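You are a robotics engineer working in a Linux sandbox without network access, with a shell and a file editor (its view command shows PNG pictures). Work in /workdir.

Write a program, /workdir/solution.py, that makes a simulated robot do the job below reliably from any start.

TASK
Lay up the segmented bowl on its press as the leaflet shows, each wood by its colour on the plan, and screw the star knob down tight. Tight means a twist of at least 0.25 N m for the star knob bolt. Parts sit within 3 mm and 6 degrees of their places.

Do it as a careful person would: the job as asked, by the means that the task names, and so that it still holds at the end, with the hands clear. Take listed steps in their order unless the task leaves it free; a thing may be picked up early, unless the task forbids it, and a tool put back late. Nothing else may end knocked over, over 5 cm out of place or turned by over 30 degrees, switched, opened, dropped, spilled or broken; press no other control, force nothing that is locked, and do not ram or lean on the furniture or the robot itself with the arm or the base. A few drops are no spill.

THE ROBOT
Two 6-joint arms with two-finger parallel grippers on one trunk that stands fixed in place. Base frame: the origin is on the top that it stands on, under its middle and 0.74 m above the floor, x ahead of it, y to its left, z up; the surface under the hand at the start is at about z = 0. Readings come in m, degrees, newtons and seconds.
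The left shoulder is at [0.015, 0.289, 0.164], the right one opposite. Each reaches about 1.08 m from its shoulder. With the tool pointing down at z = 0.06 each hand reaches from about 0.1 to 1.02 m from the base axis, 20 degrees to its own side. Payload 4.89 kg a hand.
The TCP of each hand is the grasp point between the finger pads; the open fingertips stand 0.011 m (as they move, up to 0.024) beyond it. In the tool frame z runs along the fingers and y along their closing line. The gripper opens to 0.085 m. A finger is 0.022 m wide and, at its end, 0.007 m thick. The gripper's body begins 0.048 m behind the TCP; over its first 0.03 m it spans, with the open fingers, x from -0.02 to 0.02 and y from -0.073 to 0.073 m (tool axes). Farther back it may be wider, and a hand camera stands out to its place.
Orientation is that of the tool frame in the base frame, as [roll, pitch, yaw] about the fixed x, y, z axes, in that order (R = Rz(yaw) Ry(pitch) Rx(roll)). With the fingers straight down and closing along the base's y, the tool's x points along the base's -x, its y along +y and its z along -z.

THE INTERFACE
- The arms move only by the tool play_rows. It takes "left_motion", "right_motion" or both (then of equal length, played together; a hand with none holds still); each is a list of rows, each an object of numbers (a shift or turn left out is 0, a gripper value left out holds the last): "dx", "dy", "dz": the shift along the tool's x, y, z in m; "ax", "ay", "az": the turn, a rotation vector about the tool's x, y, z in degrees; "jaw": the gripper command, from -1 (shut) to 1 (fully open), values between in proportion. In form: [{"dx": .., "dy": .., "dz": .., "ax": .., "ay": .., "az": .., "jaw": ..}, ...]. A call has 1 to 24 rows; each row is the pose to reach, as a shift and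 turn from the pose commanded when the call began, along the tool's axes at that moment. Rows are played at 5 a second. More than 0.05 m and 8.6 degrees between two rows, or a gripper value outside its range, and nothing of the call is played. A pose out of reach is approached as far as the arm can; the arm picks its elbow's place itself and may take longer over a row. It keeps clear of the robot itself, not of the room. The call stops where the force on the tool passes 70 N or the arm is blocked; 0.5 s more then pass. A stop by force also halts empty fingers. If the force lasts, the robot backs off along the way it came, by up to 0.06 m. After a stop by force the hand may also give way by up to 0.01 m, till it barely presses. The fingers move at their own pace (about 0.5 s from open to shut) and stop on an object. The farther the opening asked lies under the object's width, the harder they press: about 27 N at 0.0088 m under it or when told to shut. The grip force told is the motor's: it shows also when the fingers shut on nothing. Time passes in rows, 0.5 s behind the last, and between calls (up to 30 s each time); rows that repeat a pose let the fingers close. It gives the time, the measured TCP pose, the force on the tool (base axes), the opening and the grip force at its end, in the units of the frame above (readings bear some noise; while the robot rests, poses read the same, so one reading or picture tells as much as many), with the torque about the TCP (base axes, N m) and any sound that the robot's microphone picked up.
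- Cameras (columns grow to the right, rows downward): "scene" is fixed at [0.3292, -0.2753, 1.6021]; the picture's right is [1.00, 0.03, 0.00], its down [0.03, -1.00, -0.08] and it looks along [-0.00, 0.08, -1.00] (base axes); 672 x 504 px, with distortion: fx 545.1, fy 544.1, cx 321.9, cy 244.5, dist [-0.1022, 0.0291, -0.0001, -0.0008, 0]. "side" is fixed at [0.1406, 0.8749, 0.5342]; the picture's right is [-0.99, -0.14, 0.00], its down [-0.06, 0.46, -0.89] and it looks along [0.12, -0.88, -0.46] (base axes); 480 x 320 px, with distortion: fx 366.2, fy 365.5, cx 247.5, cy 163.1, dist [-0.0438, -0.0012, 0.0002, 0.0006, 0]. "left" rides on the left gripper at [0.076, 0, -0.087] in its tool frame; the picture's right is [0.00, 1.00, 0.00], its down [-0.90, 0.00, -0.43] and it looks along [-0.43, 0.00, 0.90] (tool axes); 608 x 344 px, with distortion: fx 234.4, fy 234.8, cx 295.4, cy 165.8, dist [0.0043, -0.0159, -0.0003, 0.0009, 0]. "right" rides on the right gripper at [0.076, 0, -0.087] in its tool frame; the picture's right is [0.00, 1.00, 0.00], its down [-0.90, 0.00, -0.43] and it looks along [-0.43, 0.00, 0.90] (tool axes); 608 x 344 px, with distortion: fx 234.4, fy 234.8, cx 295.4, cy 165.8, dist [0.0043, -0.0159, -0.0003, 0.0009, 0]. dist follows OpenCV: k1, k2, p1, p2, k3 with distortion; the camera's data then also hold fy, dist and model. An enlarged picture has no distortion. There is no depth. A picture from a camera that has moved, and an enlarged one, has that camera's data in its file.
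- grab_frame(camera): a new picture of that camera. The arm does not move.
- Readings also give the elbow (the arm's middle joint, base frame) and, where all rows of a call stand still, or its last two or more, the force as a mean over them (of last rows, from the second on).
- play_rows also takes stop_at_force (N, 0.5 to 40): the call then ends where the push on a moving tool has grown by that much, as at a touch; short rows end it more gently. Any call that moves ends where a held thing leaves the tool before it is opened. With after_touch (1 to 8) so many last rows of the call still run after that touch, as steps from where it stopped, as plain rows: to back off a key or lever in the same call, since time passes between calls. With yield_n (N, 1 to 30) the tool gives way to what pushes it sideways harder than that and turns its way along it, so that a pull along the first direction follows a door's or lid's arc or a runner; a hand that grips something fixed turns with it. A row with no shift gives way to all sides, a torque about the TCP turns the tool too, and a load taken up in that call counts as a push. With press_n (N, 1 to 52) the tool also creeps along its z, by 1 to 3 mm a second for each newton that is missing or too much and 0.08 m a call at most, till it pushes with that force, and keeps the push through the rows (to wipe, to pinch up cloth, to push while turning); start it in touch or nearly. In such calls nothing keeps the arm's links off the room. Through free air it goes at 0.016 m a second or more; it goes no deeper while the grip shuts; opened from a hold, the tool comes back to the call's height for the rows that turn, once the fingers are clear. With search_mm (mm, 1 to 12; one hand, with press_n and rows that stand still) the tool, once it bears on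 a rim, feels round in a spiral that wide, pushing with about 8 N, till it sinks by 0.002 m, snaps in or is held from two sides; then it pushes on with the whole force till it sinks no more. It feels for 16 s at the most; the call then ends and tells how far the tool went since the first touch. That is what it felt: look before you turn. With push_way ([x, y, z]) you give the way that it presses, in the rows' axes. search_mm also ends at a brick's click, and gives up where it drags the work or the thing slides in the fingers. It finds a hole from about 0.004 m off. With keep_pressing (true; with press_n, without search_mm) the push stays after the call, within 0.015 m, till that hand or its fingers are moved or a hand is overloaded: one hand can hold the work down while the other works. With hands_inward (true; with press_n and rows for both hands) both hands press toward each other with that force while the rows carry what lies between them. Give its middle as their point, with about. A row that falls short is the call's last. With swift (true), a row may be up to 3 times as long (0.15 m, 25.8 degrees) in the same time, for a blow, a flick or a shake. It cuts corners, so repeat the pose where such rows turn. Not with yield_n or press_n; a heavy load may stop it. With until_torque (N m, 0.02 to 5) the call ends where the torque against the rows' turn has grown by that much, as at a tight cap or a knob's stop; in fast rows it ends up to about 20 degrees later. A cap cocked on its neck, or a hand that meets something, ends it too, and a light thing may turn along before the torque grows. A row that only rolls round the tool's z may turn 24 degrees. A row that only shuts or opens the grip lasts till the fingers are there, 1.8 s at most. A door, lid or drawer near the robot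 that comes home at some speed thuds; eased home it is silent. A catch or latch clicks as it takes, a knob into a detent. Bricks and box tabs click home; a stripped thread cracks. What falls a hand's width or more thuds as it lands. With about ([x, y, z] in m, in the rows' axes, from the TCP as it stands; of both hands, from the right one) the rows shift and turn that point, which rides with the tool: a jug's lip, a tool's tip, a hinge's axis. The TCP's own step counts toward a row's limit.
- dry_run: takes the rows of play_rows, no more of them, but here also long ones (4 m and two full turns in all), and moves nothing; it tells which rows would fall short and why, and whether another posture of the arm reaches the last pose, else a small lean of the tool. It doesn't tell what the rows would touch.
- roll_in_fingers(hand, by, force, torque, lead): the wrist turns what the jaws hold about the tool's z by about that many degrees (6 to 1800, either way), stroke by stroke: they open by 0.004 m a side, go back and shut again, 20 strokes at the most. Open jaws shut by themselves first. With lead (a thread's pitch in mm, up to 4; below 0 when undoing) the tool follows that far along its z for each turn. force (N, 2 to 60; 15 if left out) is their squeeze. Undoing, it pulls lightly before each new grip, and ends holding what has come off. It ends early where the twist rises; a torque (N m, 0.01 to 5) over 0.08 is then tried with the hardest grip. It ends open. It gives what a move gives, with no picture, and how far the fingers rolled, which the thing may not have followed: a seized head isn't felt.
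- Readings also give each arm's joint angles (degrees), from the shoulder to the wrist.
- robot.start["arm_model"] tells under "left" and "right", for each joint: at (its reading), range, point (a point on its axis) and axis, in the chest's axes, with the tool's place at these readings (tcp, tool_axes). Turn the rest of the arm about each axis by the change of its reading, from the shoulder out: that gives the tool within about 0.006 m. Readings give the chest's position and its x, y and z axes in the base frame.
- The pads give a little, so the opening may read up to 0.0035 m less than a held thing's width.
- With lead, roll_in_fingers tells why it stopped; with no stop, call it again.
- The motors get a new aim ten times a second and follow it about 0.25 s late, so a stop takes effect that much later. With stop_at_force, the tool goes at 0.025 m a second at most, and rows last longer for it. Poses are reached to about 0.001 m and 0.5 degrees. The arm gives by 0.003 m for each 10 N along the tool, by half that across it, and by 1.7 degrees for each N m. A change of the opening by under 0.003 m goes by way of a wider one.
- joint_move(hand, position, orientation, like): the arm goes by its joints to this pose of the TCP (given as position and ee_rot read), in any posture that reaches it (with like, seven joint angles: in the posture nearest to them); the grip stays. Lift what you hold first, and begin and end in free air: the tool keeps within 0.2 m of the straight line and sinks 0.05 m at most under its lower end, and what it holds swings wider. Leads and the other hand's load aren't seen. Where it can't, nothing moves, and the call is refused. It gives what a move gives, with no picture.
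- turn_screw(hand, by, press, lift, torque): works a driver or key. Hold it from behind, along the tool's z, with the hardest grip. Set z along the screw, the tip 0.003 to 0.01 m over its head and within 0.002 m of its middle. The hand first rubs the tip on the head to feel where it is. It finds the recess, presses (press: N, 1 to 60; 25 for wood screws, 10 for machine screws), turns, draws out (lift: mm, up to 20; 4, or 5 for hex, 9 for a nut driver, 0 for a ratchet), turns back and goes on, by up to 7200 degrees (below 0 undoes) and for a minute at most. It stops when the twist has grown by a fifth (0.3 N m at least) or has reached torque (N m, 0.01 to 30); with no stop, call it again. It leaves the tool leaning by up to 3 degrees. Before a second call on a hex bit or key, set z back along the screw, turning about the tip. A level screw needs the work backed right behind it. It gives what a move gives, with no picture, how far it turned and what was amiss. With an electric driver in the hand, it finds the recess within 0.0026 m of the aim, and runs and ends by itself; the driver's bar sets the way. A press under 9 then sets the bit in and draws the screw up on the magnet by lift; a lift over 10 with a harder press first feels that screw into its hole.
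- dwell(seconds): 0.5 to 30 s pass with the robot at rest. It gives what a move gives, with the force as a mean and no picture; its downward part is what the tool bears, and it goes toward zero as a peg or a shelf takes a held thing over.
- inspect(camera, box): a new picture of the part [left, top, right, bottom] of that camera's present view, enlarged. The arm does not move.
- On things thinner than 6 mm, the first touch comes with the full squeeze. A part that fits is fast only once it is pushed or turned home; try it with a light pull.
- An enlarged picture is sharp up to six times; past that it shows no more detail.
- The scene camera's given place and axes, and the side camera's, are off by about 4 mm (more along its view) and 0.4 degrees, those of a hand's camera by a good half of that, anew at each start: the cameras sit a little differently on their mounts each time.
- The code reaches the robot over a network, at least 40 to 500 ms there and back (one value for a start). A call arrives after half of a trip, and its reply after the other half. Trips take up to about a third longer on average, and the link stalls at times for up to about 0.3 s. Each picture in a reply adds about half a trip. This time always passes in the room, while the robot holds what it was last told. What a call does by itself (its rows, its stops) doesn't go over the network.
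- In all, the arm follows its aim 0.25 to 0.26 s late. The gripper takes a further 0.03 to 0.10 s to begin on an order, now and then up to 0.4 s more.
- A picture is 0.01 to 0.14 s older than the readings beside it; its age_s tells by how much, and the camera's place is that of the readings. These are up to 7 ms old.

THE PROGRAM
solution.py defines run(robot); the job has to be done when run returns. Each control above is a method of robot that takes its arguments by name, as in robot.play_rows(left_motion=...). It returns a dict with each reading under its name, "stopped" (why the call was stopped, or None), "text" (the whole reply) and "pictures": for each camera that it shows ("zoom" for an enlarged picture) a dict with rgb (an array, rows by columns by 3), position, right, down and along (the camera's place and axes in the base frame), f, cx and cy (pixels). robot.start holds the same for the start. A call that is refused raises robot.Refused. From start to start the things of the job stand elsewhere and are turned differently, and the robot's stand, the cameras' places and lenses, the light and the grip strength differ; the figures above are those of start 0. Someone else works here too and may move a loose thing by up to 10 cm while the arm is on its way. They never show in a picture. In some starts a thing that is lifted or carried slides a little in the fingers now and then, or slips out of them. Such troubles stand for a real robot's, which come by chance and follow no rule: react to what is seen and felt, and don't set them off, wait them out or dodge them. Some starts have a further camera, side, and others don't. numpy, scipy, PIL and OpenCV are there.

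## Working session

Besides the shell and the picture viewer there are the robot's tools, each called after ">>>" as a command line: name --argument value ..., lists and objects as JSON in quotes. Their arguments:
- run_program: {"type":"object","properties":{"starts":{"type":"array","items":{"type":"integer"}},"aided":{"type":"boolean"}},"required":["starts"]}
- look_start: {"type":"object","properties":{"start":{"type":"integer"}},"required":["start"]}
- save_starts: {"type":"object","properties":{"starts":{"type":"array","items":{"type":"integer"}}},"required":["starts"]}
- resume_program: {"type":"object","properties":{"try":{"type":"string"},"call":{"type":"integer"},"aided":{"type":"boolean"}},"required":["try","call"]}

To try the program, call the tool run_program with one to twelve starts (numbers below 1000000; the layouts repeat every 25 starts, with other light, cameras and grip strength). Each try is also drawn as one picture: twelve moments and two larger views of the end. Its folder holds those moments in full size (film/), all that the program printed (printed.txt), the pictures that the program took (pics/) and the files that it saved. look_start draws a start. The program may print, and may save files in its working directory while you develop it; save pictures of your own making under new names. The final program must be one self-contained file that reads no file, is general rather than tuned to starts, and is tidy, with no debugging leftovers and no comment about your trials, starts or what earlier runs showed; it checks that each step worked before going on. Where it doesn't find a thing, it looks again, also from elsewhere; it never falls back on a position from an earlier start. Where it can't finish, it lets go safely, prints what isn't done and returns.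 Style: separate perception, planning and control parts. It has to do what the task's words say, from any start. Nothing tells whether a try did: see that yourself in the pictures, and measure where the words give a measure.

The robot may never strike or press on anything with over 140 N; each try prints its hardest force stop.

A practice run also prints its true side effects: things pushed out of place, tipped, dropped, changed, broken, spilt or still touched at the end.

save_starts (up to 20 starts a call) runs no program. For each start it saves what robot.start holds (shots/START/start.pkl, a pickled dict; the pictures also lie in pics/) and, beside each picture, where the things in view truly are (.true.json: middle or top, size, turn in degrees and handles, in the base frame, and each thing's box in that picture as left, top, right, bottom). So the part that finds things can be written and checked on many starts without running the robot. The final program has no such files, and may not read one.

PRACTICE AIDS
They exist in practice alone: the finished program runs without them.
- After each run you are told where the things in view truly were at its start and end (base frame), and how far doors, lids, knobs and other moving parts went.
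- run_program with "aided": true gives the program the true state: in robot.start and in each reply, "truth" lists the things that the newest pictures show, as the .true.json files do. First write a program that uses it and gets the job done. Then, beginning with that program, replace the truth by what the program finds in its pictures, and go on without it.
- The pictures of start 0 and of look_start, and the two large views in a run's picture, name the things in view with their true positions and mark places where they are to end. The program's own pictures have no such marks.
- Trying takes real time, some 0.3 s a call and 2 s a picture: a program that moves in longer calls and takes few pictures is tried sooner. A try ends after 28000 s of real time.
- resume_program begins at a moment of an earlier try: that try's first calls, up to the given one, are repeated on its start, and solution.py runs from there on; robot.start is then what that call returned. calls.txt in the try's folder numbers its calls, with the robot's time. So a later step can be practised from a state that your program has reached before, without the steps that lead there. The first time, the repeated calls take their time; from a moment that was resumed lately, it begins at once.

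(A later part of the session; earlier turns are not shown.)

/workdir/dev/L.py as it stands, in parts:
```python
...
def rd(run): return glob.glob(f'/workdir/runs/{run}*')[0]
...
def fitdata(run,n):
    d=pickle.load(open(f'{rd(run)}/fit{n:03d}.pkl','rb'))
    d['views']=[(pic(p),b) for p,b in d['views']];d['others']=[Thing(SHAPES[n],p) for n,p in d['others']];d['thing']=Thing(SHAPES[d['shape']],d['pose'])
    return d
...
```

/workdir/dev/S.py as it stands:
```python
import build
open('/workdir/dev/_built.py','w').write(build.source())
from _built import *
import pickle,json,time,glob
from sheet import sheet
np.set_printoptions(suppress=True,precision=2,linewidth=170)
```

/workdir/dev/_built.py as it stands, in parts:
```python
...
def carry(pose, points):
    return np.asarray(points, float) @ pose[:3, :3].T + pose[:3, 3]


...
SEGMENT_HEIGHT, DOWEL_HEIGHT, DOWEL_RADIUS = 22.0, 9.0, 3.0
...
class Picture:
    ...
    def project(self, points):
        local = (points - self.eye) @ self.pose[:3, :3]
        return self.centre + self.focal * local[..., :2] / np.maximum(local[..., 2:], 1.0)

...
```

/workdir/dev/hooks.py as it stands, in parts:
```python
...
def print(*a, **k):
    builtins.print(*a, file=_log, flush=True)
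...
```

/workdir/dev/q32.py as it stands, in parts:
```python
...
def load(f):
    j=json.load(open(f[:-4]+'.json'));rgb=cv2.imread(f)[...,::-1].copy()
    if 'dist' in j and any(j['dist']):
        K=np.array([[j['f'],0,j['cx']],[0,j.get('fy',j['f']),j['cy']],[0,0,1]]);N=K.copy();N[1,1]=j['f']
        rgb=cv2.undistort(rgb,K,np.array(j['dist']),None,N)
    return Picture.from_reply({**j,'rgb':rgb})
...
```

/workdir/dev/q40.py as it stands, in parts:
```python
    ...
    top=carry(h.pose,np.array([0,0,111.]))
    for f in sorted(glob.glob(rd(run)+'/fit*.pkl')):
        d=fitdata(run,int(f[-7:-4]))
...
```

```bash
cd /workdir; grep -n "def segment_shape" -A36 src/10_models.py; grep -n "def tidied" -A16 src/*.py | cut -d- -f3- | head -20; grep -B3 -A24 "stopped on its way" runs/030_start127/log.txt | cut -c1-170 | grep -E "fit|==|hunt|seated|trouble"; ls runs/033_start216/film
```

```text
165:def segment_shape(name, colour, outer, inner, width, hole, dowels):
166-    top, half = SEGMENT_HEIGHT, width / 2
167-    outline = [(-inner / 2, -half), (inner / 2, -half), (outer / 2, half), (-outer / 2, half)]
168-    solids = [Solid(0, top, outline=outline)]
169-    solids += [Solid(top, top + DOWEL_HEIGHT, DOWEL_RADIUS, pose=shift(x, y)) for x, y in dowels]
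170-    edges = []
171-    for first, second in zip(outline, outline[1:] + outline[:1]):
172-        edges += [line((*first, z), (*second, z)) for z in (0, top)] + [line((*first, 0), (*first, top))]
173-    edges += [circle((side * hole[0], hole[1], z), hole[2], 14) for side in (-1, 1) for z in (0, top)]
174-    edges += [circle((x, y, top + DOWEL_HEIGHT - 1), DOWEL_RADIUS - 0.3, 12) for x, y in dowels]
175-    rods = [(x, y, top + 1, top + DOWEL_HEIGHT - 2, DOWEL_RADIUS) for x, y in dowels]
176-    grips = grips_round(shift(z=top / 2), width, (6, 2, -2), exact=lambda angle: angle == 0)
177-    # The ends are only held at their outer edges; on their slopes the pads would slide off.
178-    grips += grips_round(flat(0, half - 5, top / 2, 90), outer, (6, 2), cost=2.0, angles=range(-60, 241, 15))
179-    by_faces = grips_round(shift(0, -6, top / 2) @ turn("x", 90), top, (8, 4, 0), 1.0,
180-                           angles=(-64, -49, -30, 0, 30, 49, 64))
181-    grips += [grip for grip in by_faces if not any(pinches(grip, dowel) for dowel in solids[1:])]
182-    ends = [(side * width, (inner - outer) / 2, 0) for side in (-1, 1)]
183-    on_dowels = [(0, -DOWEL_HEIGHT, y + half - 2) for _, y in dowels[:1]]
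184-    rests = [np.eye(4)] + [resting(solids, way) for way in (*ends, (0, -1, 0), (0, 1, 0), *on_dowels)]
185-    return Shape(name, colour, solids, np.vstack(edges), rods, grips, rests, reversible=not dowels)
186-
187-
188-def round_grips(width, tip_height, radius=0.0, angles=(0,), cost=0.0):
189-    """Grips from above on a round part, through its middle or on its band at a radius."""
190-    return [grip for yaw in range(0, 360 if radius else 180, 15)
191-            for grip in grips_round(turn("z", yaw) @ shift(0, radius, tip_height), width, (0,), cost,
192-                                    lambda angle: True, angles)]
193-
194-
195-def ring_shape():
196-    holes = RING_HOLES * heading(np.arange(0, 360, 90)) + RING_HEIGHT * UP
197-    solids = [Solid(0, RING_HEIGHT - 1, RING_RADIUS, RING_BORE), Solid(0, RING_HEIGHT, RING_RADIUS - 1, RING_BORE + 1)]
198-    edges = [circle((0, 0, RING_HEIGHT), RING_BORE + 1, 60), circle((0, 0, RING_HEIGHT - 1), RING_RADIUS, 90)]
199-    edges += [circle(hole, 3.55, 20) for hole in holes]
200-    grips = round_grips(RING_RADIUS - RING_BORE, 2.5, (RING_RADIUS + RING_BORE) / 2)
201-    return Shape("rim ring", "brown", solids, np.vstack(edges), grips=grips, period=90, reversible=True,
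src/10_models.py:143:    def tidied(self):
        """The same thing, described with its z axis upward and its y axis level where its symmetry allows."""
        pose = self.pose
        if self.shape.reversible and lean(pose) > 90:
            pose = pose @ shift(z=2 * self.shape.centre[2]) @ turn("y", 180)
        if self.shape in TURNED_PARTS and lean(pose) > 3:
            pose = pose @ turn("z", bearing(-pose[2, :2]))
        return Thing(self.shape, pose)


def resting(solids, downward):
    """The pose in which solids lie on the table with a direction of their own pointing down."""
    pose = frame((0, 0, 0), facing(-np.asarray(downward, float)).T)
    return shift(z=-min(carry(pose, solid.corners)[:, 2].min() for solid in solids)) @ pose


def pinches(grip, solid):
   fit82 call400 long cream segment sup 1.00  moved [ 0.31 -0.54  0.21  0.06  0.14 -0.85] at [556.53 330.95   0.21]
   fit83 call404 long cream segment sup 1.00  moved [-0.06 -0.31  0.15 -0.    0.09 -0.01] at [556.38 331.23   0.36]
trouble: the right arm stopped on its way: stopped in row 7 (right hand): the held thing left the tool; the commanded pose is now the measured one
   fit84 call427 long cream segment sup 0.98  moved [ 0.18 -0.02 -0.73 -0.1   0.04  0.07] at [ 406.08 -114.66   53.85]
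   fit85 call429 long cream segment sup 1.00  moved [ 0.35 -0.18 -0.07 -0.32  0.04  0.08] at [315.15 -77.11  54.03]
   fit86 call437 long cream segment sup 0.99  moved [-0.44  0.27 -0.06 -0.16 -0.13  0.05] at [444.86 -22.34  53.57]
   fit87 call444 long red segment sup 0.99  moved [-0.58 -0.46 -0.34 -0.32  0.04  0.26] at [315.18 -24.11  53.62]
   fit88 call446 long red segment sup 1.00  moved [-0.19  0.3   0.03 -0.31  0.   -0.01] at [ 352.72 -114.88   54.09]
   fit89 call448 long red segment sup 0.85 SEARCHED(0.85) moved [ 0.26 -0.12 -0.17 -0.16 -0.42  0.14] at [406.12  15.22  53.82]
   fit90 call455 long red segment sup 1.00  moved [-0.34  0.44 -0.52 -0.28 -0.    0.65] at [444.3  -76.57  53.77]
== long cream segment right True [507.55 276.21   0.  ] 6.0 4.2 0 30
   fit91 call458 long cream segment sup 1.00  moved [ 1.29  0.46  0.13 -0.04  0.06 -0.23] at [506.19 275.98   0.13]
   fit92 call461 long cream segment sup 1.00  moved [-0.07  0.    0.14  0.01  0.   -0.03] at [506.26 275.97   0.26]
trouble: the right arm stopped on its way: stopped in row 1 (right hand): the held thing left the tool; the commanded pose is now the measured one
== long cream segment left True [487.72 226.65   0.  ] 6.0 3.8 0 30
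   fit93 call483 long cream segment sup 1.00  moved [-0.02  1.29  0.08 -0.04  0.07 -0.05] at [487.17 225.48   0.08]
   fit94 call486 long cream segment sup 1.00  moved [ 0.13 -0.36 -0.16  0.    0.06 -0.02] at [487.21 225.87  -0.08]
   fit95 call493 long cream segment sup 1.00  moved [ 0.1   0.17 -0.31 -0.07 -0.92  0.18] at [353.17  16.02  99.4 ]
   fit96 call497 long cream segment sup 1.00  moved [-0.09 -0.01  0.12 -0.06  0.09 -0.08] at [353.53  13.57  66.92]
   fit97 call504 long cream segment sup 1.00  moved [-0.42 -0.04  0.34  0.   -0.03 -0.  ] at [352.56  14.87  54.16]
seated: long cream segment, 0.7 mm and 0.2 degrees from its place
== rim ring left True [ 558.88 -259.42    0.  ] 6.0 5.6 0 29.5
   fit98 call506 rim ring sup 0.88 SEARCHED(0.88) moved [ 0.09  0.43  0.6  -0.11  0.11  0.36] at [ 558.56 -259.12    0.6 ]
   fit99 call509 rim ring sup 0.88 SEARCHED(0.88) moved [ 0.39  0.09  0.36 -0.05  0.05  0.  ] at [ 558.68 -258.73    0.95]
   fit100 call514 rim ring sup 0.85 SEARCHED(0.85) moved [ 0.74  1.07 -0.32 -0.35  0.23 -0.94] at [378.94 -51.78 121.43]
   fit101 call516 rim ring sup 0.86 SEARCHED(0.86) moved [-0.03 -0.02 -0.09  0.01 -0.12 -0.01] at [379.51 -49.92  88.86]
   fit102 call523 rim ring sup 0.80 SEARCHED(0.80) moved [-0.23 -0.11  0.3  -0.14 -0.11 -0.01] at [380.29 -50.04  76.76]
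seated: rim ring, 0.6 mm and 0.3 degrees from its place
00_0s.png
01_47s.png
02_105s.png
03_171s.png
04_241s.png
05_345s.png
06_428s.png
07_594s.png
08_814s.png
09_1004s.png
10_1175s.png
11_1366s.png
```

```bash
cd /workdir; python - <<'E'
import cv2,numpy as np,glob
ims=[]
for s in (215,223,202,206,207,208,209,210,212,213,214,216):
    im=cv2.imread(f'runs/033_start{s}/film.png')[600:1000,53:586].copy()
    cv2.putText(im,str(s),(5,25),0,0.9,(255,255,255),2); ims.append(im)
cv2.imwrite('dev/a.png',np.vstack([np.hstack(ims[i:i+4]) for i in (0,4,8)]))
E
```

```text
(no output)
```

View /workdir/dev/a.png

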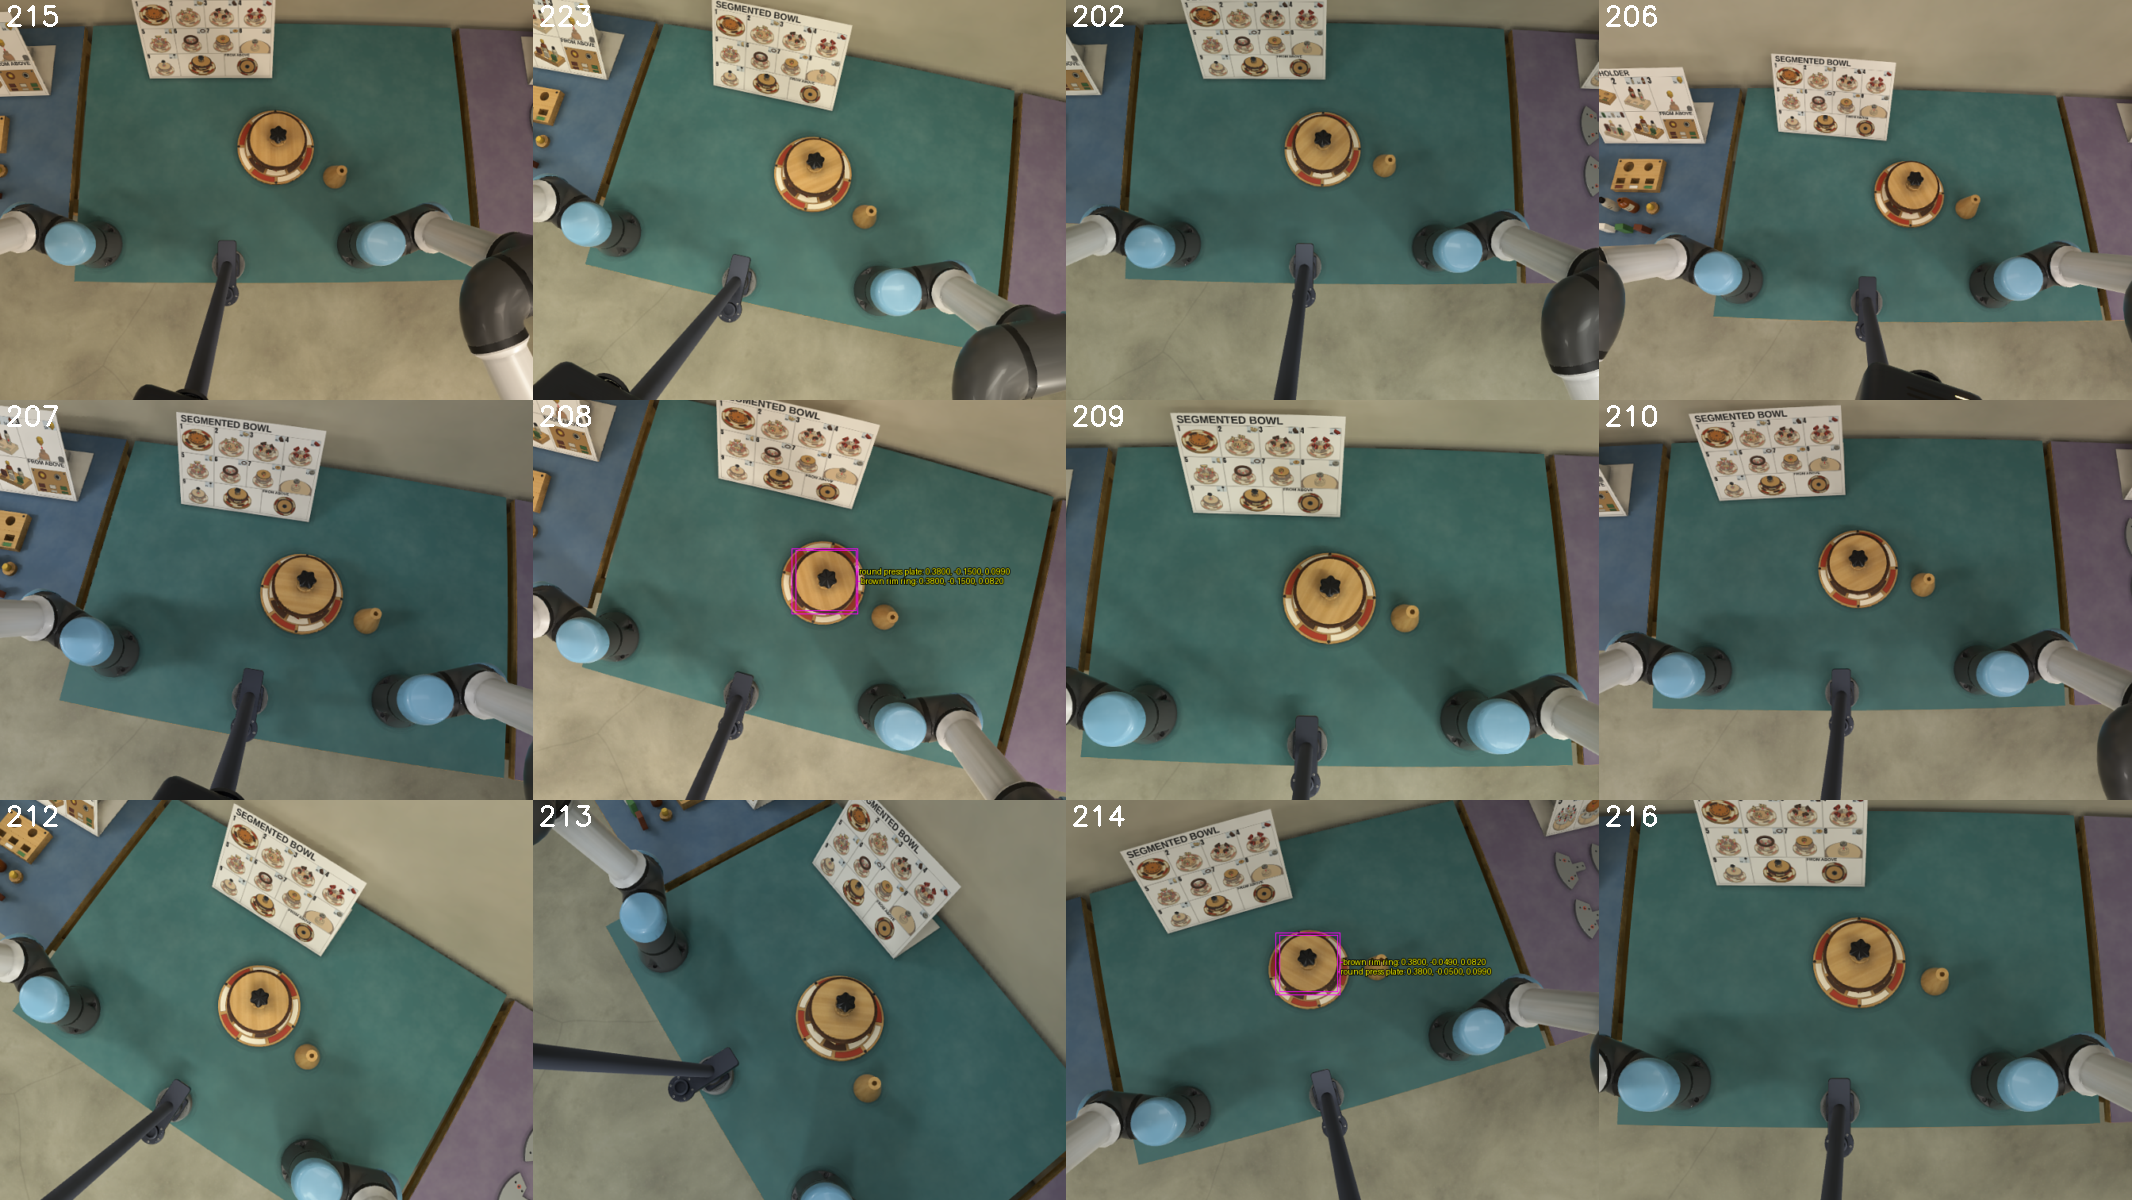

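```bash
cd /workdir; cmp solution.py dev/final_033.py && echo same; cat dev/L.py | head -80; ls; ls tries 2>/dev/null | tail -30
```

```text
same
from S import *
SHAPES = {s.name: s for s in (*COUNTS, HOLDER, LEAFLET, PRESS, UNSEEN, MAST, ROOM, ARM_BASE)}
def rd(run): return glob.glob(f'/workdir/runs/{run}*')[0]
def state(run,name):
    d=pickle.load(open(f'{rd(run)}/{name}.pkl','rb'));st=d['start']
    ch={s:Chain(1000*np.add(st['chest position'],st['arm_model'][s]['point'][0])) for s in('left','right')}
    w=World([c.shoulder for c in ch.values()]);w.plan=Plan(*d['plan']);w.room=Thing(ROOM,shift(*w.plan.pose[:2,3]))
    for k in ('fixtures','loose','seated'): setattr(w,k,[Thing(SHAPES[n],p) for n,p in d[k]])
    P=Planner(w,ch);P.parking=PARKED
    return w,P,d
def pic(t): return Picture(cv2.imdecode(t[0],1),*t[1:])
def fitdata(run,n):
    d=pickle.load(open(f'{rd(run)}/fit{n:03d}.pkl','rb'))
    d['views']=[(pic(p),b) for p,b in d['views']];d['others']=[Thing(SHAPES[n],p) for n,p in d['others']];d['thing']=Thing(SHAPES[d['shape']],d['pose'])
    return d
def survey(run,n):
    p,b=pickle.load(open(f'{rd(run)}/survey{n:04d}.pkl','rb'));return pic(p),b
dev
pics
runs
shots
solution.py
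src
start0
```

```bash
cd /workdir; grep -n "reversible" solution.py
```

```text
236:    most useful first; in that one it looks the same again after a turn by period. A reversible thing is
248:    reversible: bool = False
310:        if self.shape.reversible and lean(pose) > 90:
349:    return Shape(name, colour, solids, np.vstack(edges), rods, grips, rests, reversible=not dowels)
365:    return Shape("rim ring", "brown", solids, np.vstack(edges), grips=grips, period=90, reversible=True,
389:                 reversible=True)
```

```bash
cd /workdir; sed -n 225,420p solution.py; ls runs | tail -30
```

```text
    return [Grip(axes @ turn("y", angle) @ DOWN @ turn("z", flip) @ shift(z=depth - fingertip(width)),
                 width, cost + 0.3 * rank, exact(angle))
            for angle in angles for flip in (0, 180) for rank, depth in enumerate(depths)]


@dataclass(eq=False)
class Shape:
    """What is known of a kind of thing, in its own frame.

    edges holds points with tangents; rods holds (x, y, bottom, top, radius) of upright round
    pieces, whose outline depends on the view. rests are poses in which it lies on the table, the
    most useful first; in that one it looks the same again after a turn by period. A reversible thing is
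    the same upside down. Its heart is the middle of its bulk. least_support is the share of its
    edges that a picture has to bear out.
    """
    name: str
    colour: str
    solids: list
    edges: np.ndarray = field(default_factory=lambda: np.zeros((0, 6)))
    rods: list = field(default_factory=list)
    grips: list = field(default_factory=list)
    rests: list = field(default_factory=lambda: [np.eye(4)])
    period: float = 360.0
    reversible: bool = False
    heart: tuple = None
    least_support: float = 0.68

    def __post_init__(self):
        self.corners = np.vstack([solid.corners for solid in self.solids])
        self.centre = (self.corners.min(0) + self.corners.max(0)) / 2
        self.heart = self.centre if self.heart is None else np.asarray(self.heart, float)
        self.reach = length(self.corners - self.centre).max()
        axes = [spaced((x, y, bottom), (x, y, top), 12) for x, y, bottom, top, _ in self.rods]
        self.skin = np.vstack([self.corners, self.edges[::2, :3], *axes])

    def distance(self, points):
        return np.min([solid.distance(points) for solid in self.solids], 0)

    @cached_property
    def surface(self):
        """Points spread evenly over it, and their normals."""
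        points = np.random.default_rng(0).uniform(self.corners.min(0) - 1, self.corners.max(0) + 1, (40000, 3))
        points = points[np.abs(self.distance(points)) < 0.6][:260]
        slopes = [self.distance(points + step) - self.distance(points - step) for step in 0.1 * np.eye(3)]
        return points, unit(np.transpose(slopes))


@dataclass(eq=False)
class Thing:
    shape: Shape
    pose: np.ndarray

    @property
    def centre(self):
        return carry(self.pose, self.shape.centre)

    @property
    def corners(self):
        return carry(self.pose, self.shape.corners)

    def distance(self, points):
        return self.shape.distance(carry(inverse(self.pose), points))

    def room_to(self, other):
        return min(one.distance(carry(two.pose, two.shape.skin)).min() for one, two in ((self, other), (other, self)))

    @property
    def at_ease(self):
        """Whether it lies on the table in its usual way."""
        rest = self.shape.rests[0]
        return abs(lean(self.pose) - lean(rest)) < 6 and abs(self.pose[2, 3] - rest[2, 3]) < 5

    def offset_from(self, seat):
        """How far it is from a seat, and by what angle; the bolt may still stand on its thread."""
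        x, y, z = self.pose[:3, 3] - seat[:3, 3]
        angle = lean(self.pose) if self.shape in TURNED_PARTS else apart(self.pose, seat)[1]
        return math.hypot(x, y, max(0.0, z - THREAD_TRAVEL) if self.shape is BOLT else z), angle

    def sits_at(self, seat):
        distance, angle = self.offset_from(seat)
        return distance < 2.8 and angle < 4

    def tidied(self):
        """The same thing, described with its z axis upward and its y axis level where its symmetry allows."""
        pose = self.pose
        if self.shape.reversible and lean(pose) > 90:
            pose = pose @ shift(z=2 * self.shape.centre[2]) @ turn("y", 180)
        if self.shape in TURNED_PARTS and lean(pose) > 3:
            pose = pose @ turn("z", bearing(-pose[2, :2]))
        return Thing(self.shape, pose)


def resting(solids, downward):
    """The pose in which solids lie on the table with a direction of their own pointing down."""
    pose = frame((0, 0, 0), facing(-np.asarray(downward, float)).T)
    return shift(z=-min(carry(pose, solid.corners)[:, 2].min() for solid in solids)) @ pose


def pinches(grip, solid):
    """Whether the hand of a grip, shut or open, would come against a solid."""
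    balls = np.vstack([hand_balls(grip.width + more) for more in (0, 6, 12)])
    return np.min(solid.distance(carry(grip.tool, balls[:, :3])) - balls[:, 3]) < 2


def segment_shape(name, colour, outer, inner, width, hole, dowels):
    top, half = SEGMENT_HEIGHT, width / 2
    outline = [(-inner / 2, -half), (inner / 2, -half), (outer / 2, half), (-outer / 2, half)]
    solids = [Solid(0, top, outline=outline)]
    solids += [Solid(top, top + DOWEL_HEIGHT, DOWEL_RADIUS, pose=shift(x, y)) for x, y in dowels]
    edges = []
    for first, second in zip(outline, outline[1:] + outline[:1]):
        edges += [line((*first, z), (*second, z)) for z in (0, top)] + [line((*first, 0), (*first, top))]
    edges += [circle((side * hole[0], hole[1], z), hole[2], 14) for side in (-1, 1) for z in (0, top)]
    edges += [circle((x, y, top + DOWEL_HEIGHT - 1), DOWEL_RADIUS - 0.3, 12) for x, y in dowels]
    rods = [(x, y, top + 1, top + DOWEL_HEIGHT - 2, DOWEL_RADIUS) for x, y in dowels]
    grips = grips_round(shift(z=top / 2), width, (6, 2, -2), exact=lambda angle: angle == 0)
    # The ends are only held at their outer edges; on their slopes the pads would slide off.
    grips += grips_round(flat(0, half - 5, top / 2, 90), outer, (6, 2), cost=2.0, angles=range(-60, 241, 15))
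    by_faces = grips_round(shift(0, -6, top / 2) @ turn("x", 90), top, (8, 4, 0), 1.0,
                           angles=(-64, -49, -30, 0, 30, 49, 64))
    grips += [grip for grip in by_faces if not any(pinches(grip, dowel) for dowel in solids[1:])]
    ends = [(side * width, (inner - outer) / 2, 0) for side in (-1, 1)]
    on_dowels = [(0, -DOWEL_HEIGHT, y + half - 2) for _, y in dowels[:1]]
    rests = [np.eye(4)] + [resting(solids, way) for way in (*ends, (0, -1, 0), (0, 1, 0), *on_dowels)]
    return Shape(name, colour, solids, np.vstack(edges), rods, grips, rests, reversible=not dowels)


def round_grips(width, tip_height, radius=0.0, angles=(0,), cost=0.0):
    """Grips from above on a round part, through its middle or on its band at a radius."""
    return [grip for yaw in range(0, 360 if radius else 180, 15)
            for grip in grips_round(turn("z", yaw) @ shift(0, radius, tip_height), width, (0,), cost,
                                    lambda angle: True, angles)]


def ring_shape():
    holes = RING_HOLES * heading(np.arange(0, 360, 90)) + RING_HEIGHT * UP
    solids = [Solid(0, RING_HEIGHT - 1, RING_RADIUS, RING_BORE), Solid(0, RING_HEIGHT, RING_RADIUS - 1, RING_BORE + 1)]
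    edges = [circle((0, 0, RING_HEIGHT), RING_BORE + 1, 60), circle((0, 0, RING_HEIGHT - 1), RING_RADIUS, 90)]
    edges += [circle(hole, 3.55, 20) for hole in holes]
    grips = round_grips(RING_RADIUS - RING_BORE, 2.5, (RING_RADIUS + RING_BORE) / 2)
    return Shape("rim ring", "brown", solids, np.vstack(edges), grips=grips, period=90, reversible=True,
                 least_support=0.58)


def plate_shape():
    solids = [Solid(SPIGOT_HEIGHT, PLATE_TOP - 1, 84.2), Solid(0, PLATE_TOP, 62, 6), Solid(0, BOSS_TOP - 1, 25, 17),
              Solid(0, BOSS_TOP, 24, 18), Solid(0, RECESS_FLOOR, 25, 7.3)]
    edges = [circle((0, 0, PLATE_TOP - 1), 84.2, 90), circle((0, 0, BOSS_TOP - 1), 25, 40),
             circle((0, 0, BOSS_TOP), 17.8, 40), circle((0, 0, RECESS_FLOOR - 1.5), 5.73, 20)]
    grips = round_grips(50, PLATE_TOP + 3) + round_grips(50, PLATE_TOP + 5, angles=(-15, 15), cost=1.0)
    grips += round_grips(50, PLATE_TOP + 7.5, angles=(-30, 30), cost=2.0)
    return Shape("pressure plate", "tan", solids, np.vstack(edges), grips=grips, period=0, least_support=0.6)


def washer_shape():
    solids = [Solid(1, WASHER_HEIGHT - 1, 16, 6.3), Solid(0, WASHER_HEIGHT, 15, 7.3)]
    edges = [circle((0, 0, z), radius, count)
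             for face, bevel in ((0, 1), (WASHER_HEIGHT, WASHER_HEIGHT - 1))
             for z, radius, count in ((face, 15, 48), (bevel, 16, 48), (face, 7.3, 24), (bevel, 6.3, 24))]
    above_boss = BOSS_TOP - RECESS_FLOOR + 1
    grips = round_grips(32, above_boss) + round_grips(32, above_boss + 2.8, angles=(-15, 15), cost=2.5)
    for yaw in range(0, 180, 30):
        grips += grips_round(flat(0, 0, WASHER_HEIGHT / 2, yaw), 32, (2, -2), 2.0, angles=(-45, -30, -15, 15, 30, 45))
    return Shape("washer", "grey", solids, np.vstack(edges), [(0, 0, 1, WASHER_HEIGHT - 1, 16)], grips, period=0,
                 reversible=True)


def bolt_shape():
    solids = [Solid(-SHAFT_LENGTH, 0, 4.6), Solid(0, COLLAR_HEIGHT, 11.5), Solid(COLLAR_HEIGHT, KNOB_TOP, 21.5),
              Solid(COLLAR_HEIGHT + 3, KNOB_TOP - 3, KNOB_RADIUS - 1)]
    edges = [circle((0, 0, -SHAFT_LENGTH), 4, 16), circle((0, 0, 0), 11.5, 24)]
    edges += [circle((0, 0, z), 21.5, 36) for z in (COLLAR_HEIGHT, KNOB_TOP)]
    rods = [(0, 0, -SHAFT_LENGTH + 2, -2, 4.6), (0, 0, 1, COLLAR_HEIGHT - 1, 11.5)]
    grips = grips_round(shift(z=(COLLAR_HEIGHT + KNOB_TOP) / 2), 2 * KNOB_RADIUS, (12, 7))
    grips = [grip for grip in grips if not pinches(grip, solids[0])]
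    for grip in grips:
        shaft = -grip.tool[2, :3]
        grip.exact = shaft[0] > 0.2 and shaft[2] > 0.2
        grip.cost += 5 * max(0.0, shaft[0] - 0.72)
    for below in (18, 35, 52, 70):
        grips += grips_round(shift(z=-below), 9.5, (6, 3), 1.5 + below / 30,
                             angles=(*range(60, 121, 15), *range(240, 301, 15)))
    grips = [Grip(turn("z", roll) @ grip.tool, grip.width, grip.cost + 0.02 * abs(roll), grip.exact)
             for grip in grips for roll in (0, -20, 20, -35, 35)]
    lying = shift(z=21.8) @ turn("y", 80.5)
    return Shape("star knob bolt", "grey", solids, np.vstack(edges), rods, grips, [lying], heart=(0, 0, 15),
                 least_support=0.54)


def holder_shape():
    """A cone with a hole in its top; it is taken by the neck."""
    top = 109.0
    solids = [Solid(0, 40, 38), Solid(40, 70, 32), Solid(70, 90, 24), Solid(90, top - 3, 18), Solid(0, top, 16)]
    edges = [circle((0, 0, top), 16, 48), circle((0, 0, top), 5.5, 20)]
    grips = round_grips(38, top - 16) + round_grips(38, top - 13, angles=(-30, -15, 15, 30), cost=0.5)
    return Shape("bolt holder", "tan", solids, np.vstack(edges), grips=grips, period=0, least_support=0.55)
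029_start102
029_start15
029_start23
029_start40
030_start103
030_start111
030_start121
030_start123
030_start124
030_start126
030_start127
030_start129
030_start130
030_start140
030_start148
030_start165
031_start165
032_start165
033_start202
033_start206
033_start207
033_start208
033_start209
033_start210
033_start212
033_start213
033_start214
033_start215
033_start216
033_start223
```

```bash
cd /workdir/dev; cat > cmpflip.py <<'E'
from L import *
import cv2
tiles=[]
for n in list(range(82,87))+list(range(91,98)):
    try: d=fitdata('030_start127',n)
    except Exception as e: print(n,e); continue
    p=d['views'][0][0]
    print(n,d['shape'],np.round(d['pose'][:3,3],1),np.round(d['pose'][:3,2],2),p.rgb.shape)
    im=cv2.resize(np.asarray(p.rgb),(480,360)).copy()
    cv2.putText(im,f"{n} {d['shape']}",(5,20),0,0.6,(255,0,0),2)
    tiles.append(im)
while len(tiles)%4: tiles.append(tiles[0]*0)
m=np.vstack([np.hstack(tiles[i:i+4]) for i in range(0,len(tiles),4)])
cv2.imwrite('/workdir/dev/cmpflip.png',m[...,::-1])
E
python cmpflip.py
```

```text
82 long cream segment [557.1 330.7   0. ] [0. 0. 1.] (346, 608, 3)
83 long cream segment [556.5 330.9   0.2] [-0. -0.  1.] (346, 608, 3)
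84 long cream segment [ 406.3 -114.6   54.6] [ 0. -0.  1.] (346, 608, 3)
85 long cream segment [315.1 -77.5  54.1] [ 0. -0.  1.] (346, 608, 3)
86 long cream segment [444.8 -22.9  53.6] [-0.  0.  1.] (346, 608, 3)
91 long cream segment [507.5 276.2   0. ] [0. 0. 1.] (346, 608, 3)
92 long cream segment [506.2 276.    0.1] [-0. -0.  1.] (346, 608, 3)
93 long cream segment [487.7 226.6   0. ] [0. 0. 1.] (346, 608, 3)
94 long cream segment [487.2 225.5   0.1] [-0. -0.  1.] (346, 608, 3)
95 long cream segment [353.1  15.8  99.7] [-0.   -0.01  1.  ] (346, 608, 3)
96 long cream segment [353.6  13.6  66.8] [-0. -0.  1.] (346, 608, 3)
97 long cream segment [352.9  15.1  53.8] [-0.  0.  1.] (346, 608, 3)
```

View /workdir/dev/cmpflip.png

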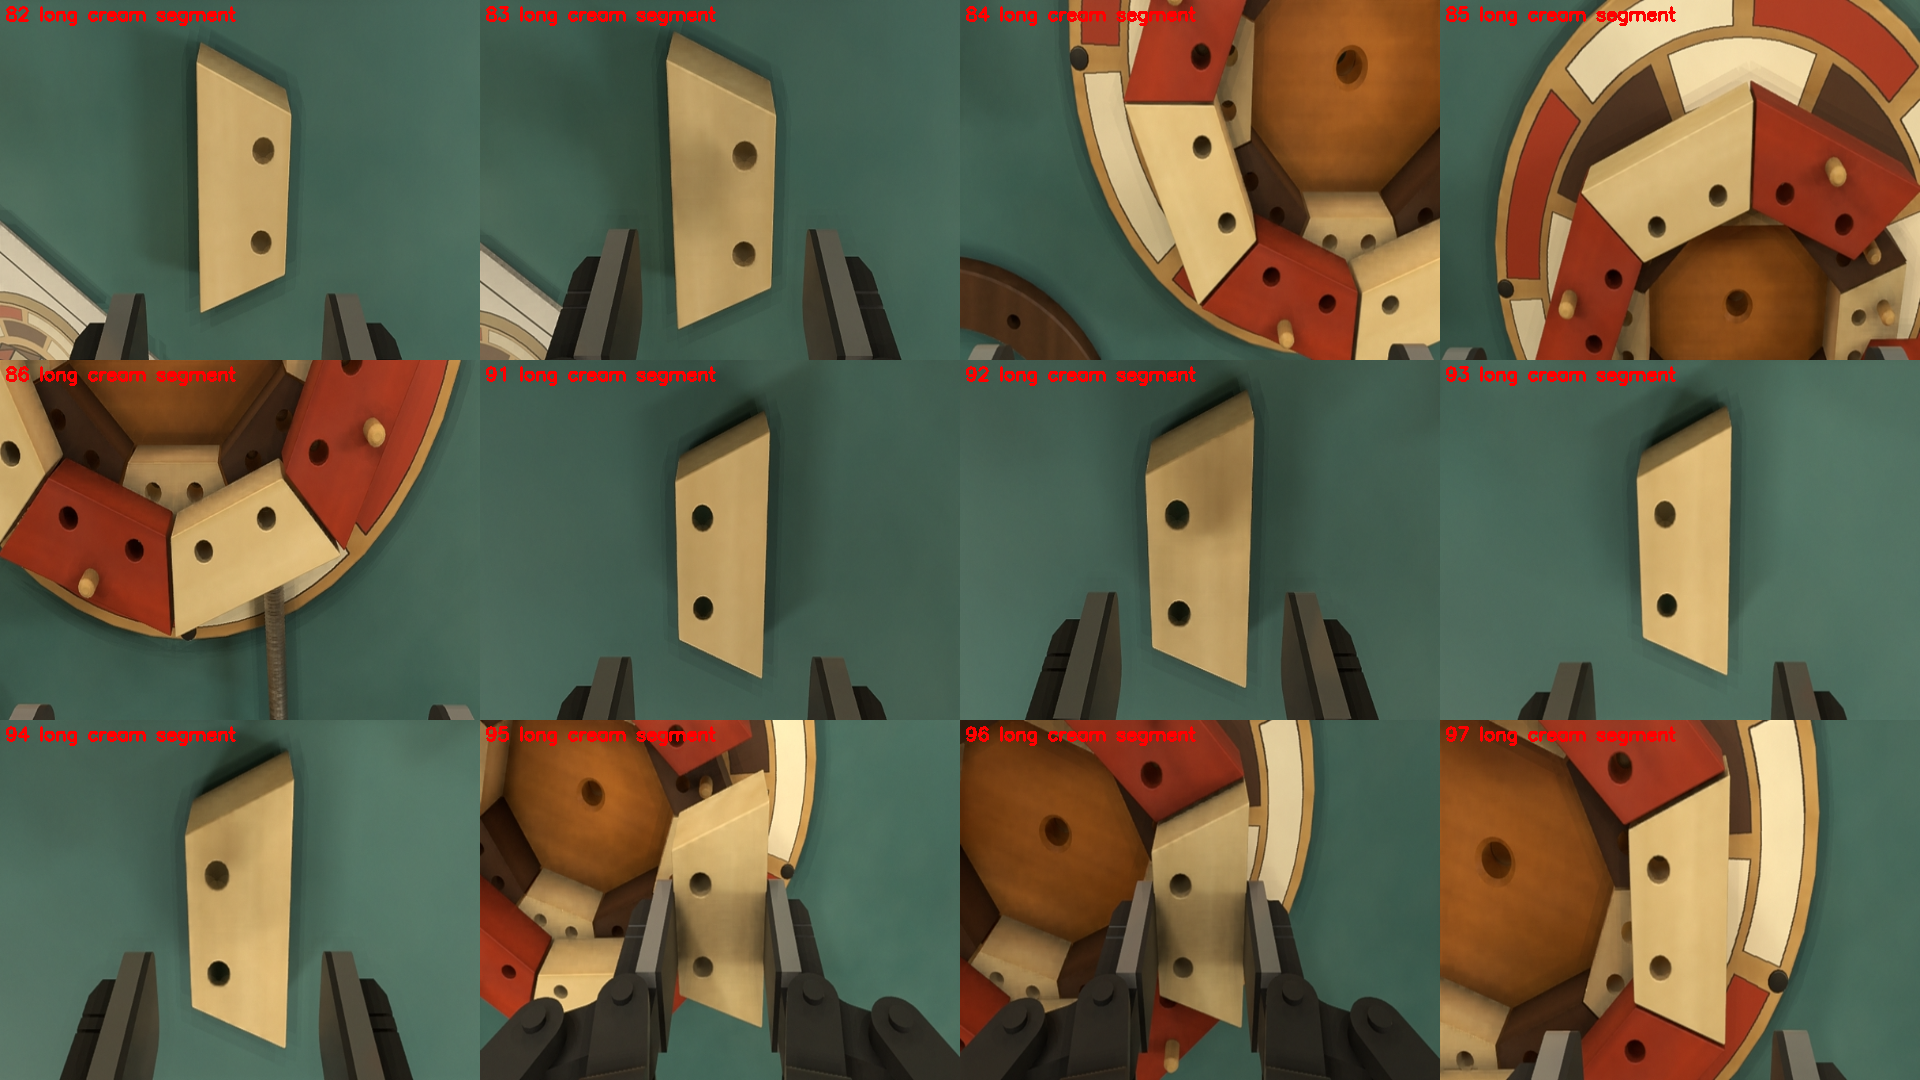

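```bash
cd /workdir; ls runs/033_start216 | head -20; cat runs/033_start216/printed.txt | head -40; grep -n "class Picture" -A60 solution.py | head -110
```

```text
calls.txt
film
film.png
pics
printed.txt
solution.py
seated: short cream segment, 0.8 mm and 0.1 degrees from its place
seated: short cream segment, 1.2 mm and 0.2 degrees from its place
seated: short cream segment, 0.8 mm and 0.5 degrees from its place
trouble: the short cream segment is not where it was
seated: short cream segment, 0.9 mm and 0.3 degrees from its place
seated: short brown segment, 0.6 mm and 0.3 degrees from its place
seated: short brown segment, 0.7 mm and 0.3 degrees from its place
seated: short brown segment, 0.7 mm and 0.4 degrees from its place
seated: short brown segment, 0.6 mm and 0.3 degrees from its place
seated: long red segment, 1.1 mm and 0.3 degrees from its place
seated: long red segment, 0.2 mm and 0.3 degrees from its place
seated: long red segment, 1.2 mm and 0.1 degrees from its place
seated: long red segment, 0.9 mm and 0.3 degrees from its place
trouble: the right arm stopped on its way: stopped in row 1 (right hand): the held thing left the tool; the commanded pose is now the measured one
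seated: long cream segment, 0.8 mm and 0.3 degrees from its place
seated: long cream segment, 0.3 mm and 0.4 degrees from its place
seated: long cream segment, 0.4 mm and 0.4 degrees from its place
seated: long cream segment, 0.7 mm and 0.5 degrees from its place
seated: rim ring, 1.2 mm and 0.1 degrees from its place
seated: pressure plate, 0.2 mm and 0.2 degrees from its place
trouble: the left arm stopped on its way: stopped in row 2 (left hand): the held thing left the tool; the commanded pose is now the measured one
seated: washer, 0.9 mm and 0.2 degrees from its place
tightened: star knob, by 1903 degrees to a twist of 0.54 N m
done: the bowl is laid up and the star knob is tight
460:class Picture:
461-    """A picture without distortion; its pose has x to the right, y downward and z along the view.
462-
463-    table_tint is how its camera sees the bare table, once that is known.
464-    """
465-
466-    def __init__(self, rgb, pose, focal, centre, table_tint=None):
467-        self.rgb, self.pose, self.focal, self.centre = rgb, pose, focal, np.asarray(centre, float)
468-        self.size = np.array(rgb.shape[1::-1])
469-        self.table_tint = table_tint
470-
471-    @classmethod
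472-    def from_reply(cls, data):
473-        left, _, right = np.linalg.svd(np.array([data["right"], data["down"], data["along"]], float).T)
474-        pose = frame(1000 * np.asarray(data["position"], float), left @ right)
475-        return cls(np.asarray(data["rgb"]), pose, float(data["f"]), (data["cx"], data["cy"]))
476-
477-    def placed(self, pose, table_tint=None):
478-        return Picture(self.rgb, pose, self.focal, self.centre, self.table_tint if table_tint is None else table_tint)
479-
480-    @property
481-    def eye(self):
482-        return self.pose[:3, 3]
483-
484-    @property
485-    def pixels(self):
486-        return np.dstack(np.meshgrid(*map(np.arange, self.size)))
487-
488-    @cached_property
489-    def smooth(self):
490-        return cv2.GaussianBlur(self.rgb.astype(np.float32), (0, 0), 0.7)
491-
492-    @property
493-    def tints(self):
494-        """ln(red / green), ln(blue / green) and ln(green) of each pixel."""
495-        logs = np.log(self.smooth + 4)
496-        return np.dstack([logs[..., 0] - logs[..., 1], logs[..., 2] - logs[..., 1], logs[..., 1]])
497-
498-    def project(self, points):
499-        local = (points - self.eye) @ self.pose[:3, :3]
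500-        return self.centre + self.focal * local[..., :2] / np.maximum(local[..., 2:], 1.0)
501-
502-    def on_level(self, pixels, height):
503-        """The points at a height that pixels show."""
504-        pixels = (np.asarray(pixels, float) - self.centre) / self.focal
505-        rays = np.concatenate([pixels, np.ones_like(pixels[..., :1])], -1) @ self.pose[:3, :3].T
506-        return self.eye + rays * (height - self.eye[2]) / rays[..., 2:]
507-
508-    def holds(self, pixels, border=0.0):
509-        return np.all((pixels >= border) & (pixels <= self.size - 1 - border), -1)
510-
511-    def pixels_per_mm(self, point):
512-        return self.focal / max((point - self.eye) @ self.pose[:3, 2], 1.0)
513-
514-    def frame_round(self, points, border):
515-        """The box [left, top, right, bottom] in this view that holds the points with a border."""
516-        pixels, border = self.project(points), border * self.pixels_per_mm(np.mean(points, 0))
517-        low = np.clip(pixels.min(0) - border, 0, self.size - 60)
518-        return np.r_[low, np.clip(pixels.max(0) + border, low + 60, self.size)]
519-
520-
```

```bash
cd /workdir; sed -n 420,470p solution.py; ls runs/030_start127 | sed 's/[0-9]\+/N/g' | sort | uniq -c
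```

```text
    return Shape("bolt holder", "tan", solids, np.vstack(edges), grips=grips, period=0, least_support=0.55)


def leaflet_shape():
    """A sloping sheet on a stand; its frame lies in the middle of its lower edge."""
    slope = turn("y", 29)
    return Shape("leaflet", "mixed", [box((0, 6), (-212, 212), (0, 306), slope), box((60, 190), (-212, 212), (0, 100))],
                 heart=(60, 0, 105))


SHORT_DOWELS = [(-12.68, 5.75), (12.68, 5.75)]
SHORT_CREAM = segment_shape("short cream segment", "cream", 58.85, 35.5, 28, (8.45, -4.67, 3.35), SHORT_DOWELS)
SHORT_BROWN = segment_shape("short brown segment", "brown", 58.85, 35.5, 28, (8.45, -4.67, 3.35), SHORT_DOWELS)
LONG_RED = segment_shape("long red segment", "red", 69.3, 44.5, 30, (12.68, -6.25, 3.5), [(0, 8)])
LONG_CREAM = segment_shape("long cream segment", "cream", 69.3, 44.5, 30, (12.68, -6.25, 3.5), [])
SEGMENTS = (SHORT_CREAM, SHORT_BROWN, LONG_RED, LONG_CREAM)
RING, PLATE, WASHER, BOLT = ring_shape(), plate_shape(), washer_shape(), bolt_shape()
HOLDER, LEAFLET = holder_shape(), leaflet_shape()
TURNED_PARTS = (PLATE, WASHER, BOLT)
PRESS = Shape("press", "mixed", [Solid(0, PLAN_HEIGHT, PRESS_RADIUS, 5), Solid(PLAN_HEIGHT, DISC_HEIGHT, 68, 5),
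                               Solid(DISC_HEIGHT, DISC_HEIGHT + DOWEL_HEIGHT, 57, 51)], period=0)
DISC = Shape("base disc", "orange", PRESS.solids[1:2])
MAST = Shape("mast", "grey", [Solid(0, 32, 52), Solid(0, 120, 28), box((-130, 74), (-27, 27), (82, 113)),
                               Solid(0, 650, 22, pose=shift(z=110) @ turn("y", -14)),
                               box((-260, -70), (-100, 100), (700, 900))])
ARM_BASE = Shape("arm base", "grey", [Solid(0, 100, 75), Solid(100, 230, 60)])
# The press stands in the middle of the bench, and the room is given in a level frame at the press.
BENCH = np.array([(-430.0, -645.0), (450.0, 645.0)])
ROOM = Shape("wall and next benches", "grey", [
    box((455, 600), (-1600, 1600), (0, 1500)),
    *(box(x_range, sorted((side * near, side * 1600)), (0, height)) for side in (-1, 1)
      for x_range, near, height in (((-450, 460), 830, 130), ((150, 460), 700, 310)))])

CAMERA_MOUNT = frame((75.8, 0.1, -87.0), (turn("y", -25.5) @ turn("z", 90))[:3, :3])


# ======================================================================================
# Perception
# ======================================================================================

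class Picture:
    """A picture without distortion; its pose has x to the right, y downward and z along the view.

    table_tint is how its camera sees the bare table, once that is known.
    """

    def __init__(self, rgb, pose, focal, centre, table_tint=None):
        self.rgb, self.pose, self.focal, self.centre = rgb, pose, focal, np.asarray(centre, float)
        self.size = np.array(rgb.shape[1::-1])
        self.table_tint = table_tint

      1 calls.txt
      1 film
      1 film.png
    116 fitN.jpg
    116 fitN.pkl
      1 log.txt
      1 pics
      1 printed.txt
      1 solution.py
     28 stateN.pkl
      5 surveyN.jpg
      5 surveyN.pkl
```

```bash
cd /workdir/dev; cat > grain.py <<'E'
from L import *
import cv2, os
def rect(d):
    p=d['views'][0][0]
    xs=np.arange(-36,36,0.25);ys=np.arange(-16,16,0.25)
    X,Y=np.meshgrid(xs,ys)
    P=np.stack([X,Y,np.full_like(X,SEGMENT_HEIGHT)],-1)
    px=p.project(carry(d['pose'],P.reshape(-1,3))).reshape(*X.shape,2).astype(np.float32)
    im=cv2.remap(np.asarray(p.rgb),px[...,0],px[...,1],cv2.INTER_LINEAR).astype(np.float32)
    mask=(np.abs(X)<22.25+(Y+15)*12.4/30-2.5)&(np.abs(Y)<13)&(np.hypot(np.abs(X)-12.68,Y+6.25)>5)
    g=np.log(im.mean(-1)+1)
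    m=mask.astype(np.float32)
    low=cv2.GaussianBlur(g*m,(0,0),14)/np.maximum(cv2.GaussianBlur(m,(0,0),14),1e-3)
    h=cv2.GaussianBlur((g-low)*m,(0,0),sigmaX=5,sigmaY=1.2)
    return h*m
rows=[]
for run in ['030_start127','030_start103','030_start121']:
    tiles=[]
    for f in sorted(glob.glob(rd(run)+'/fit*.pkl')):
        n=int(f[-7:-4]); d0=pickle.load(open(f,'rb'))
        if d0['shape']!='long cream segment' or abs(d0['pose'][2,3])>2 or d0['pose'][2,2]<.99: continue
        d=fitdata(run,n)
        h=rect(d)
        t=np.clip(128+h*6000,0,255).astype(np.uint8)
        cv2.putText(t,f"{run[-3:]} {n} {d['pose'][0,3]:.0f},{d['pose'][1,3]:.0f}",(2,12),0,0.45,255,1)
        tiles.append(t)
    while len(tiles)%6: tiles.append(tiles[0]*0)
    rows+= [np.hstack(tiles[i:i+6]) for i in range(0,len(tiles),6)]
cv2.imwrite('grain.png',np.vstack(rows))
E
python grain.py
```

```text
(no output)
```

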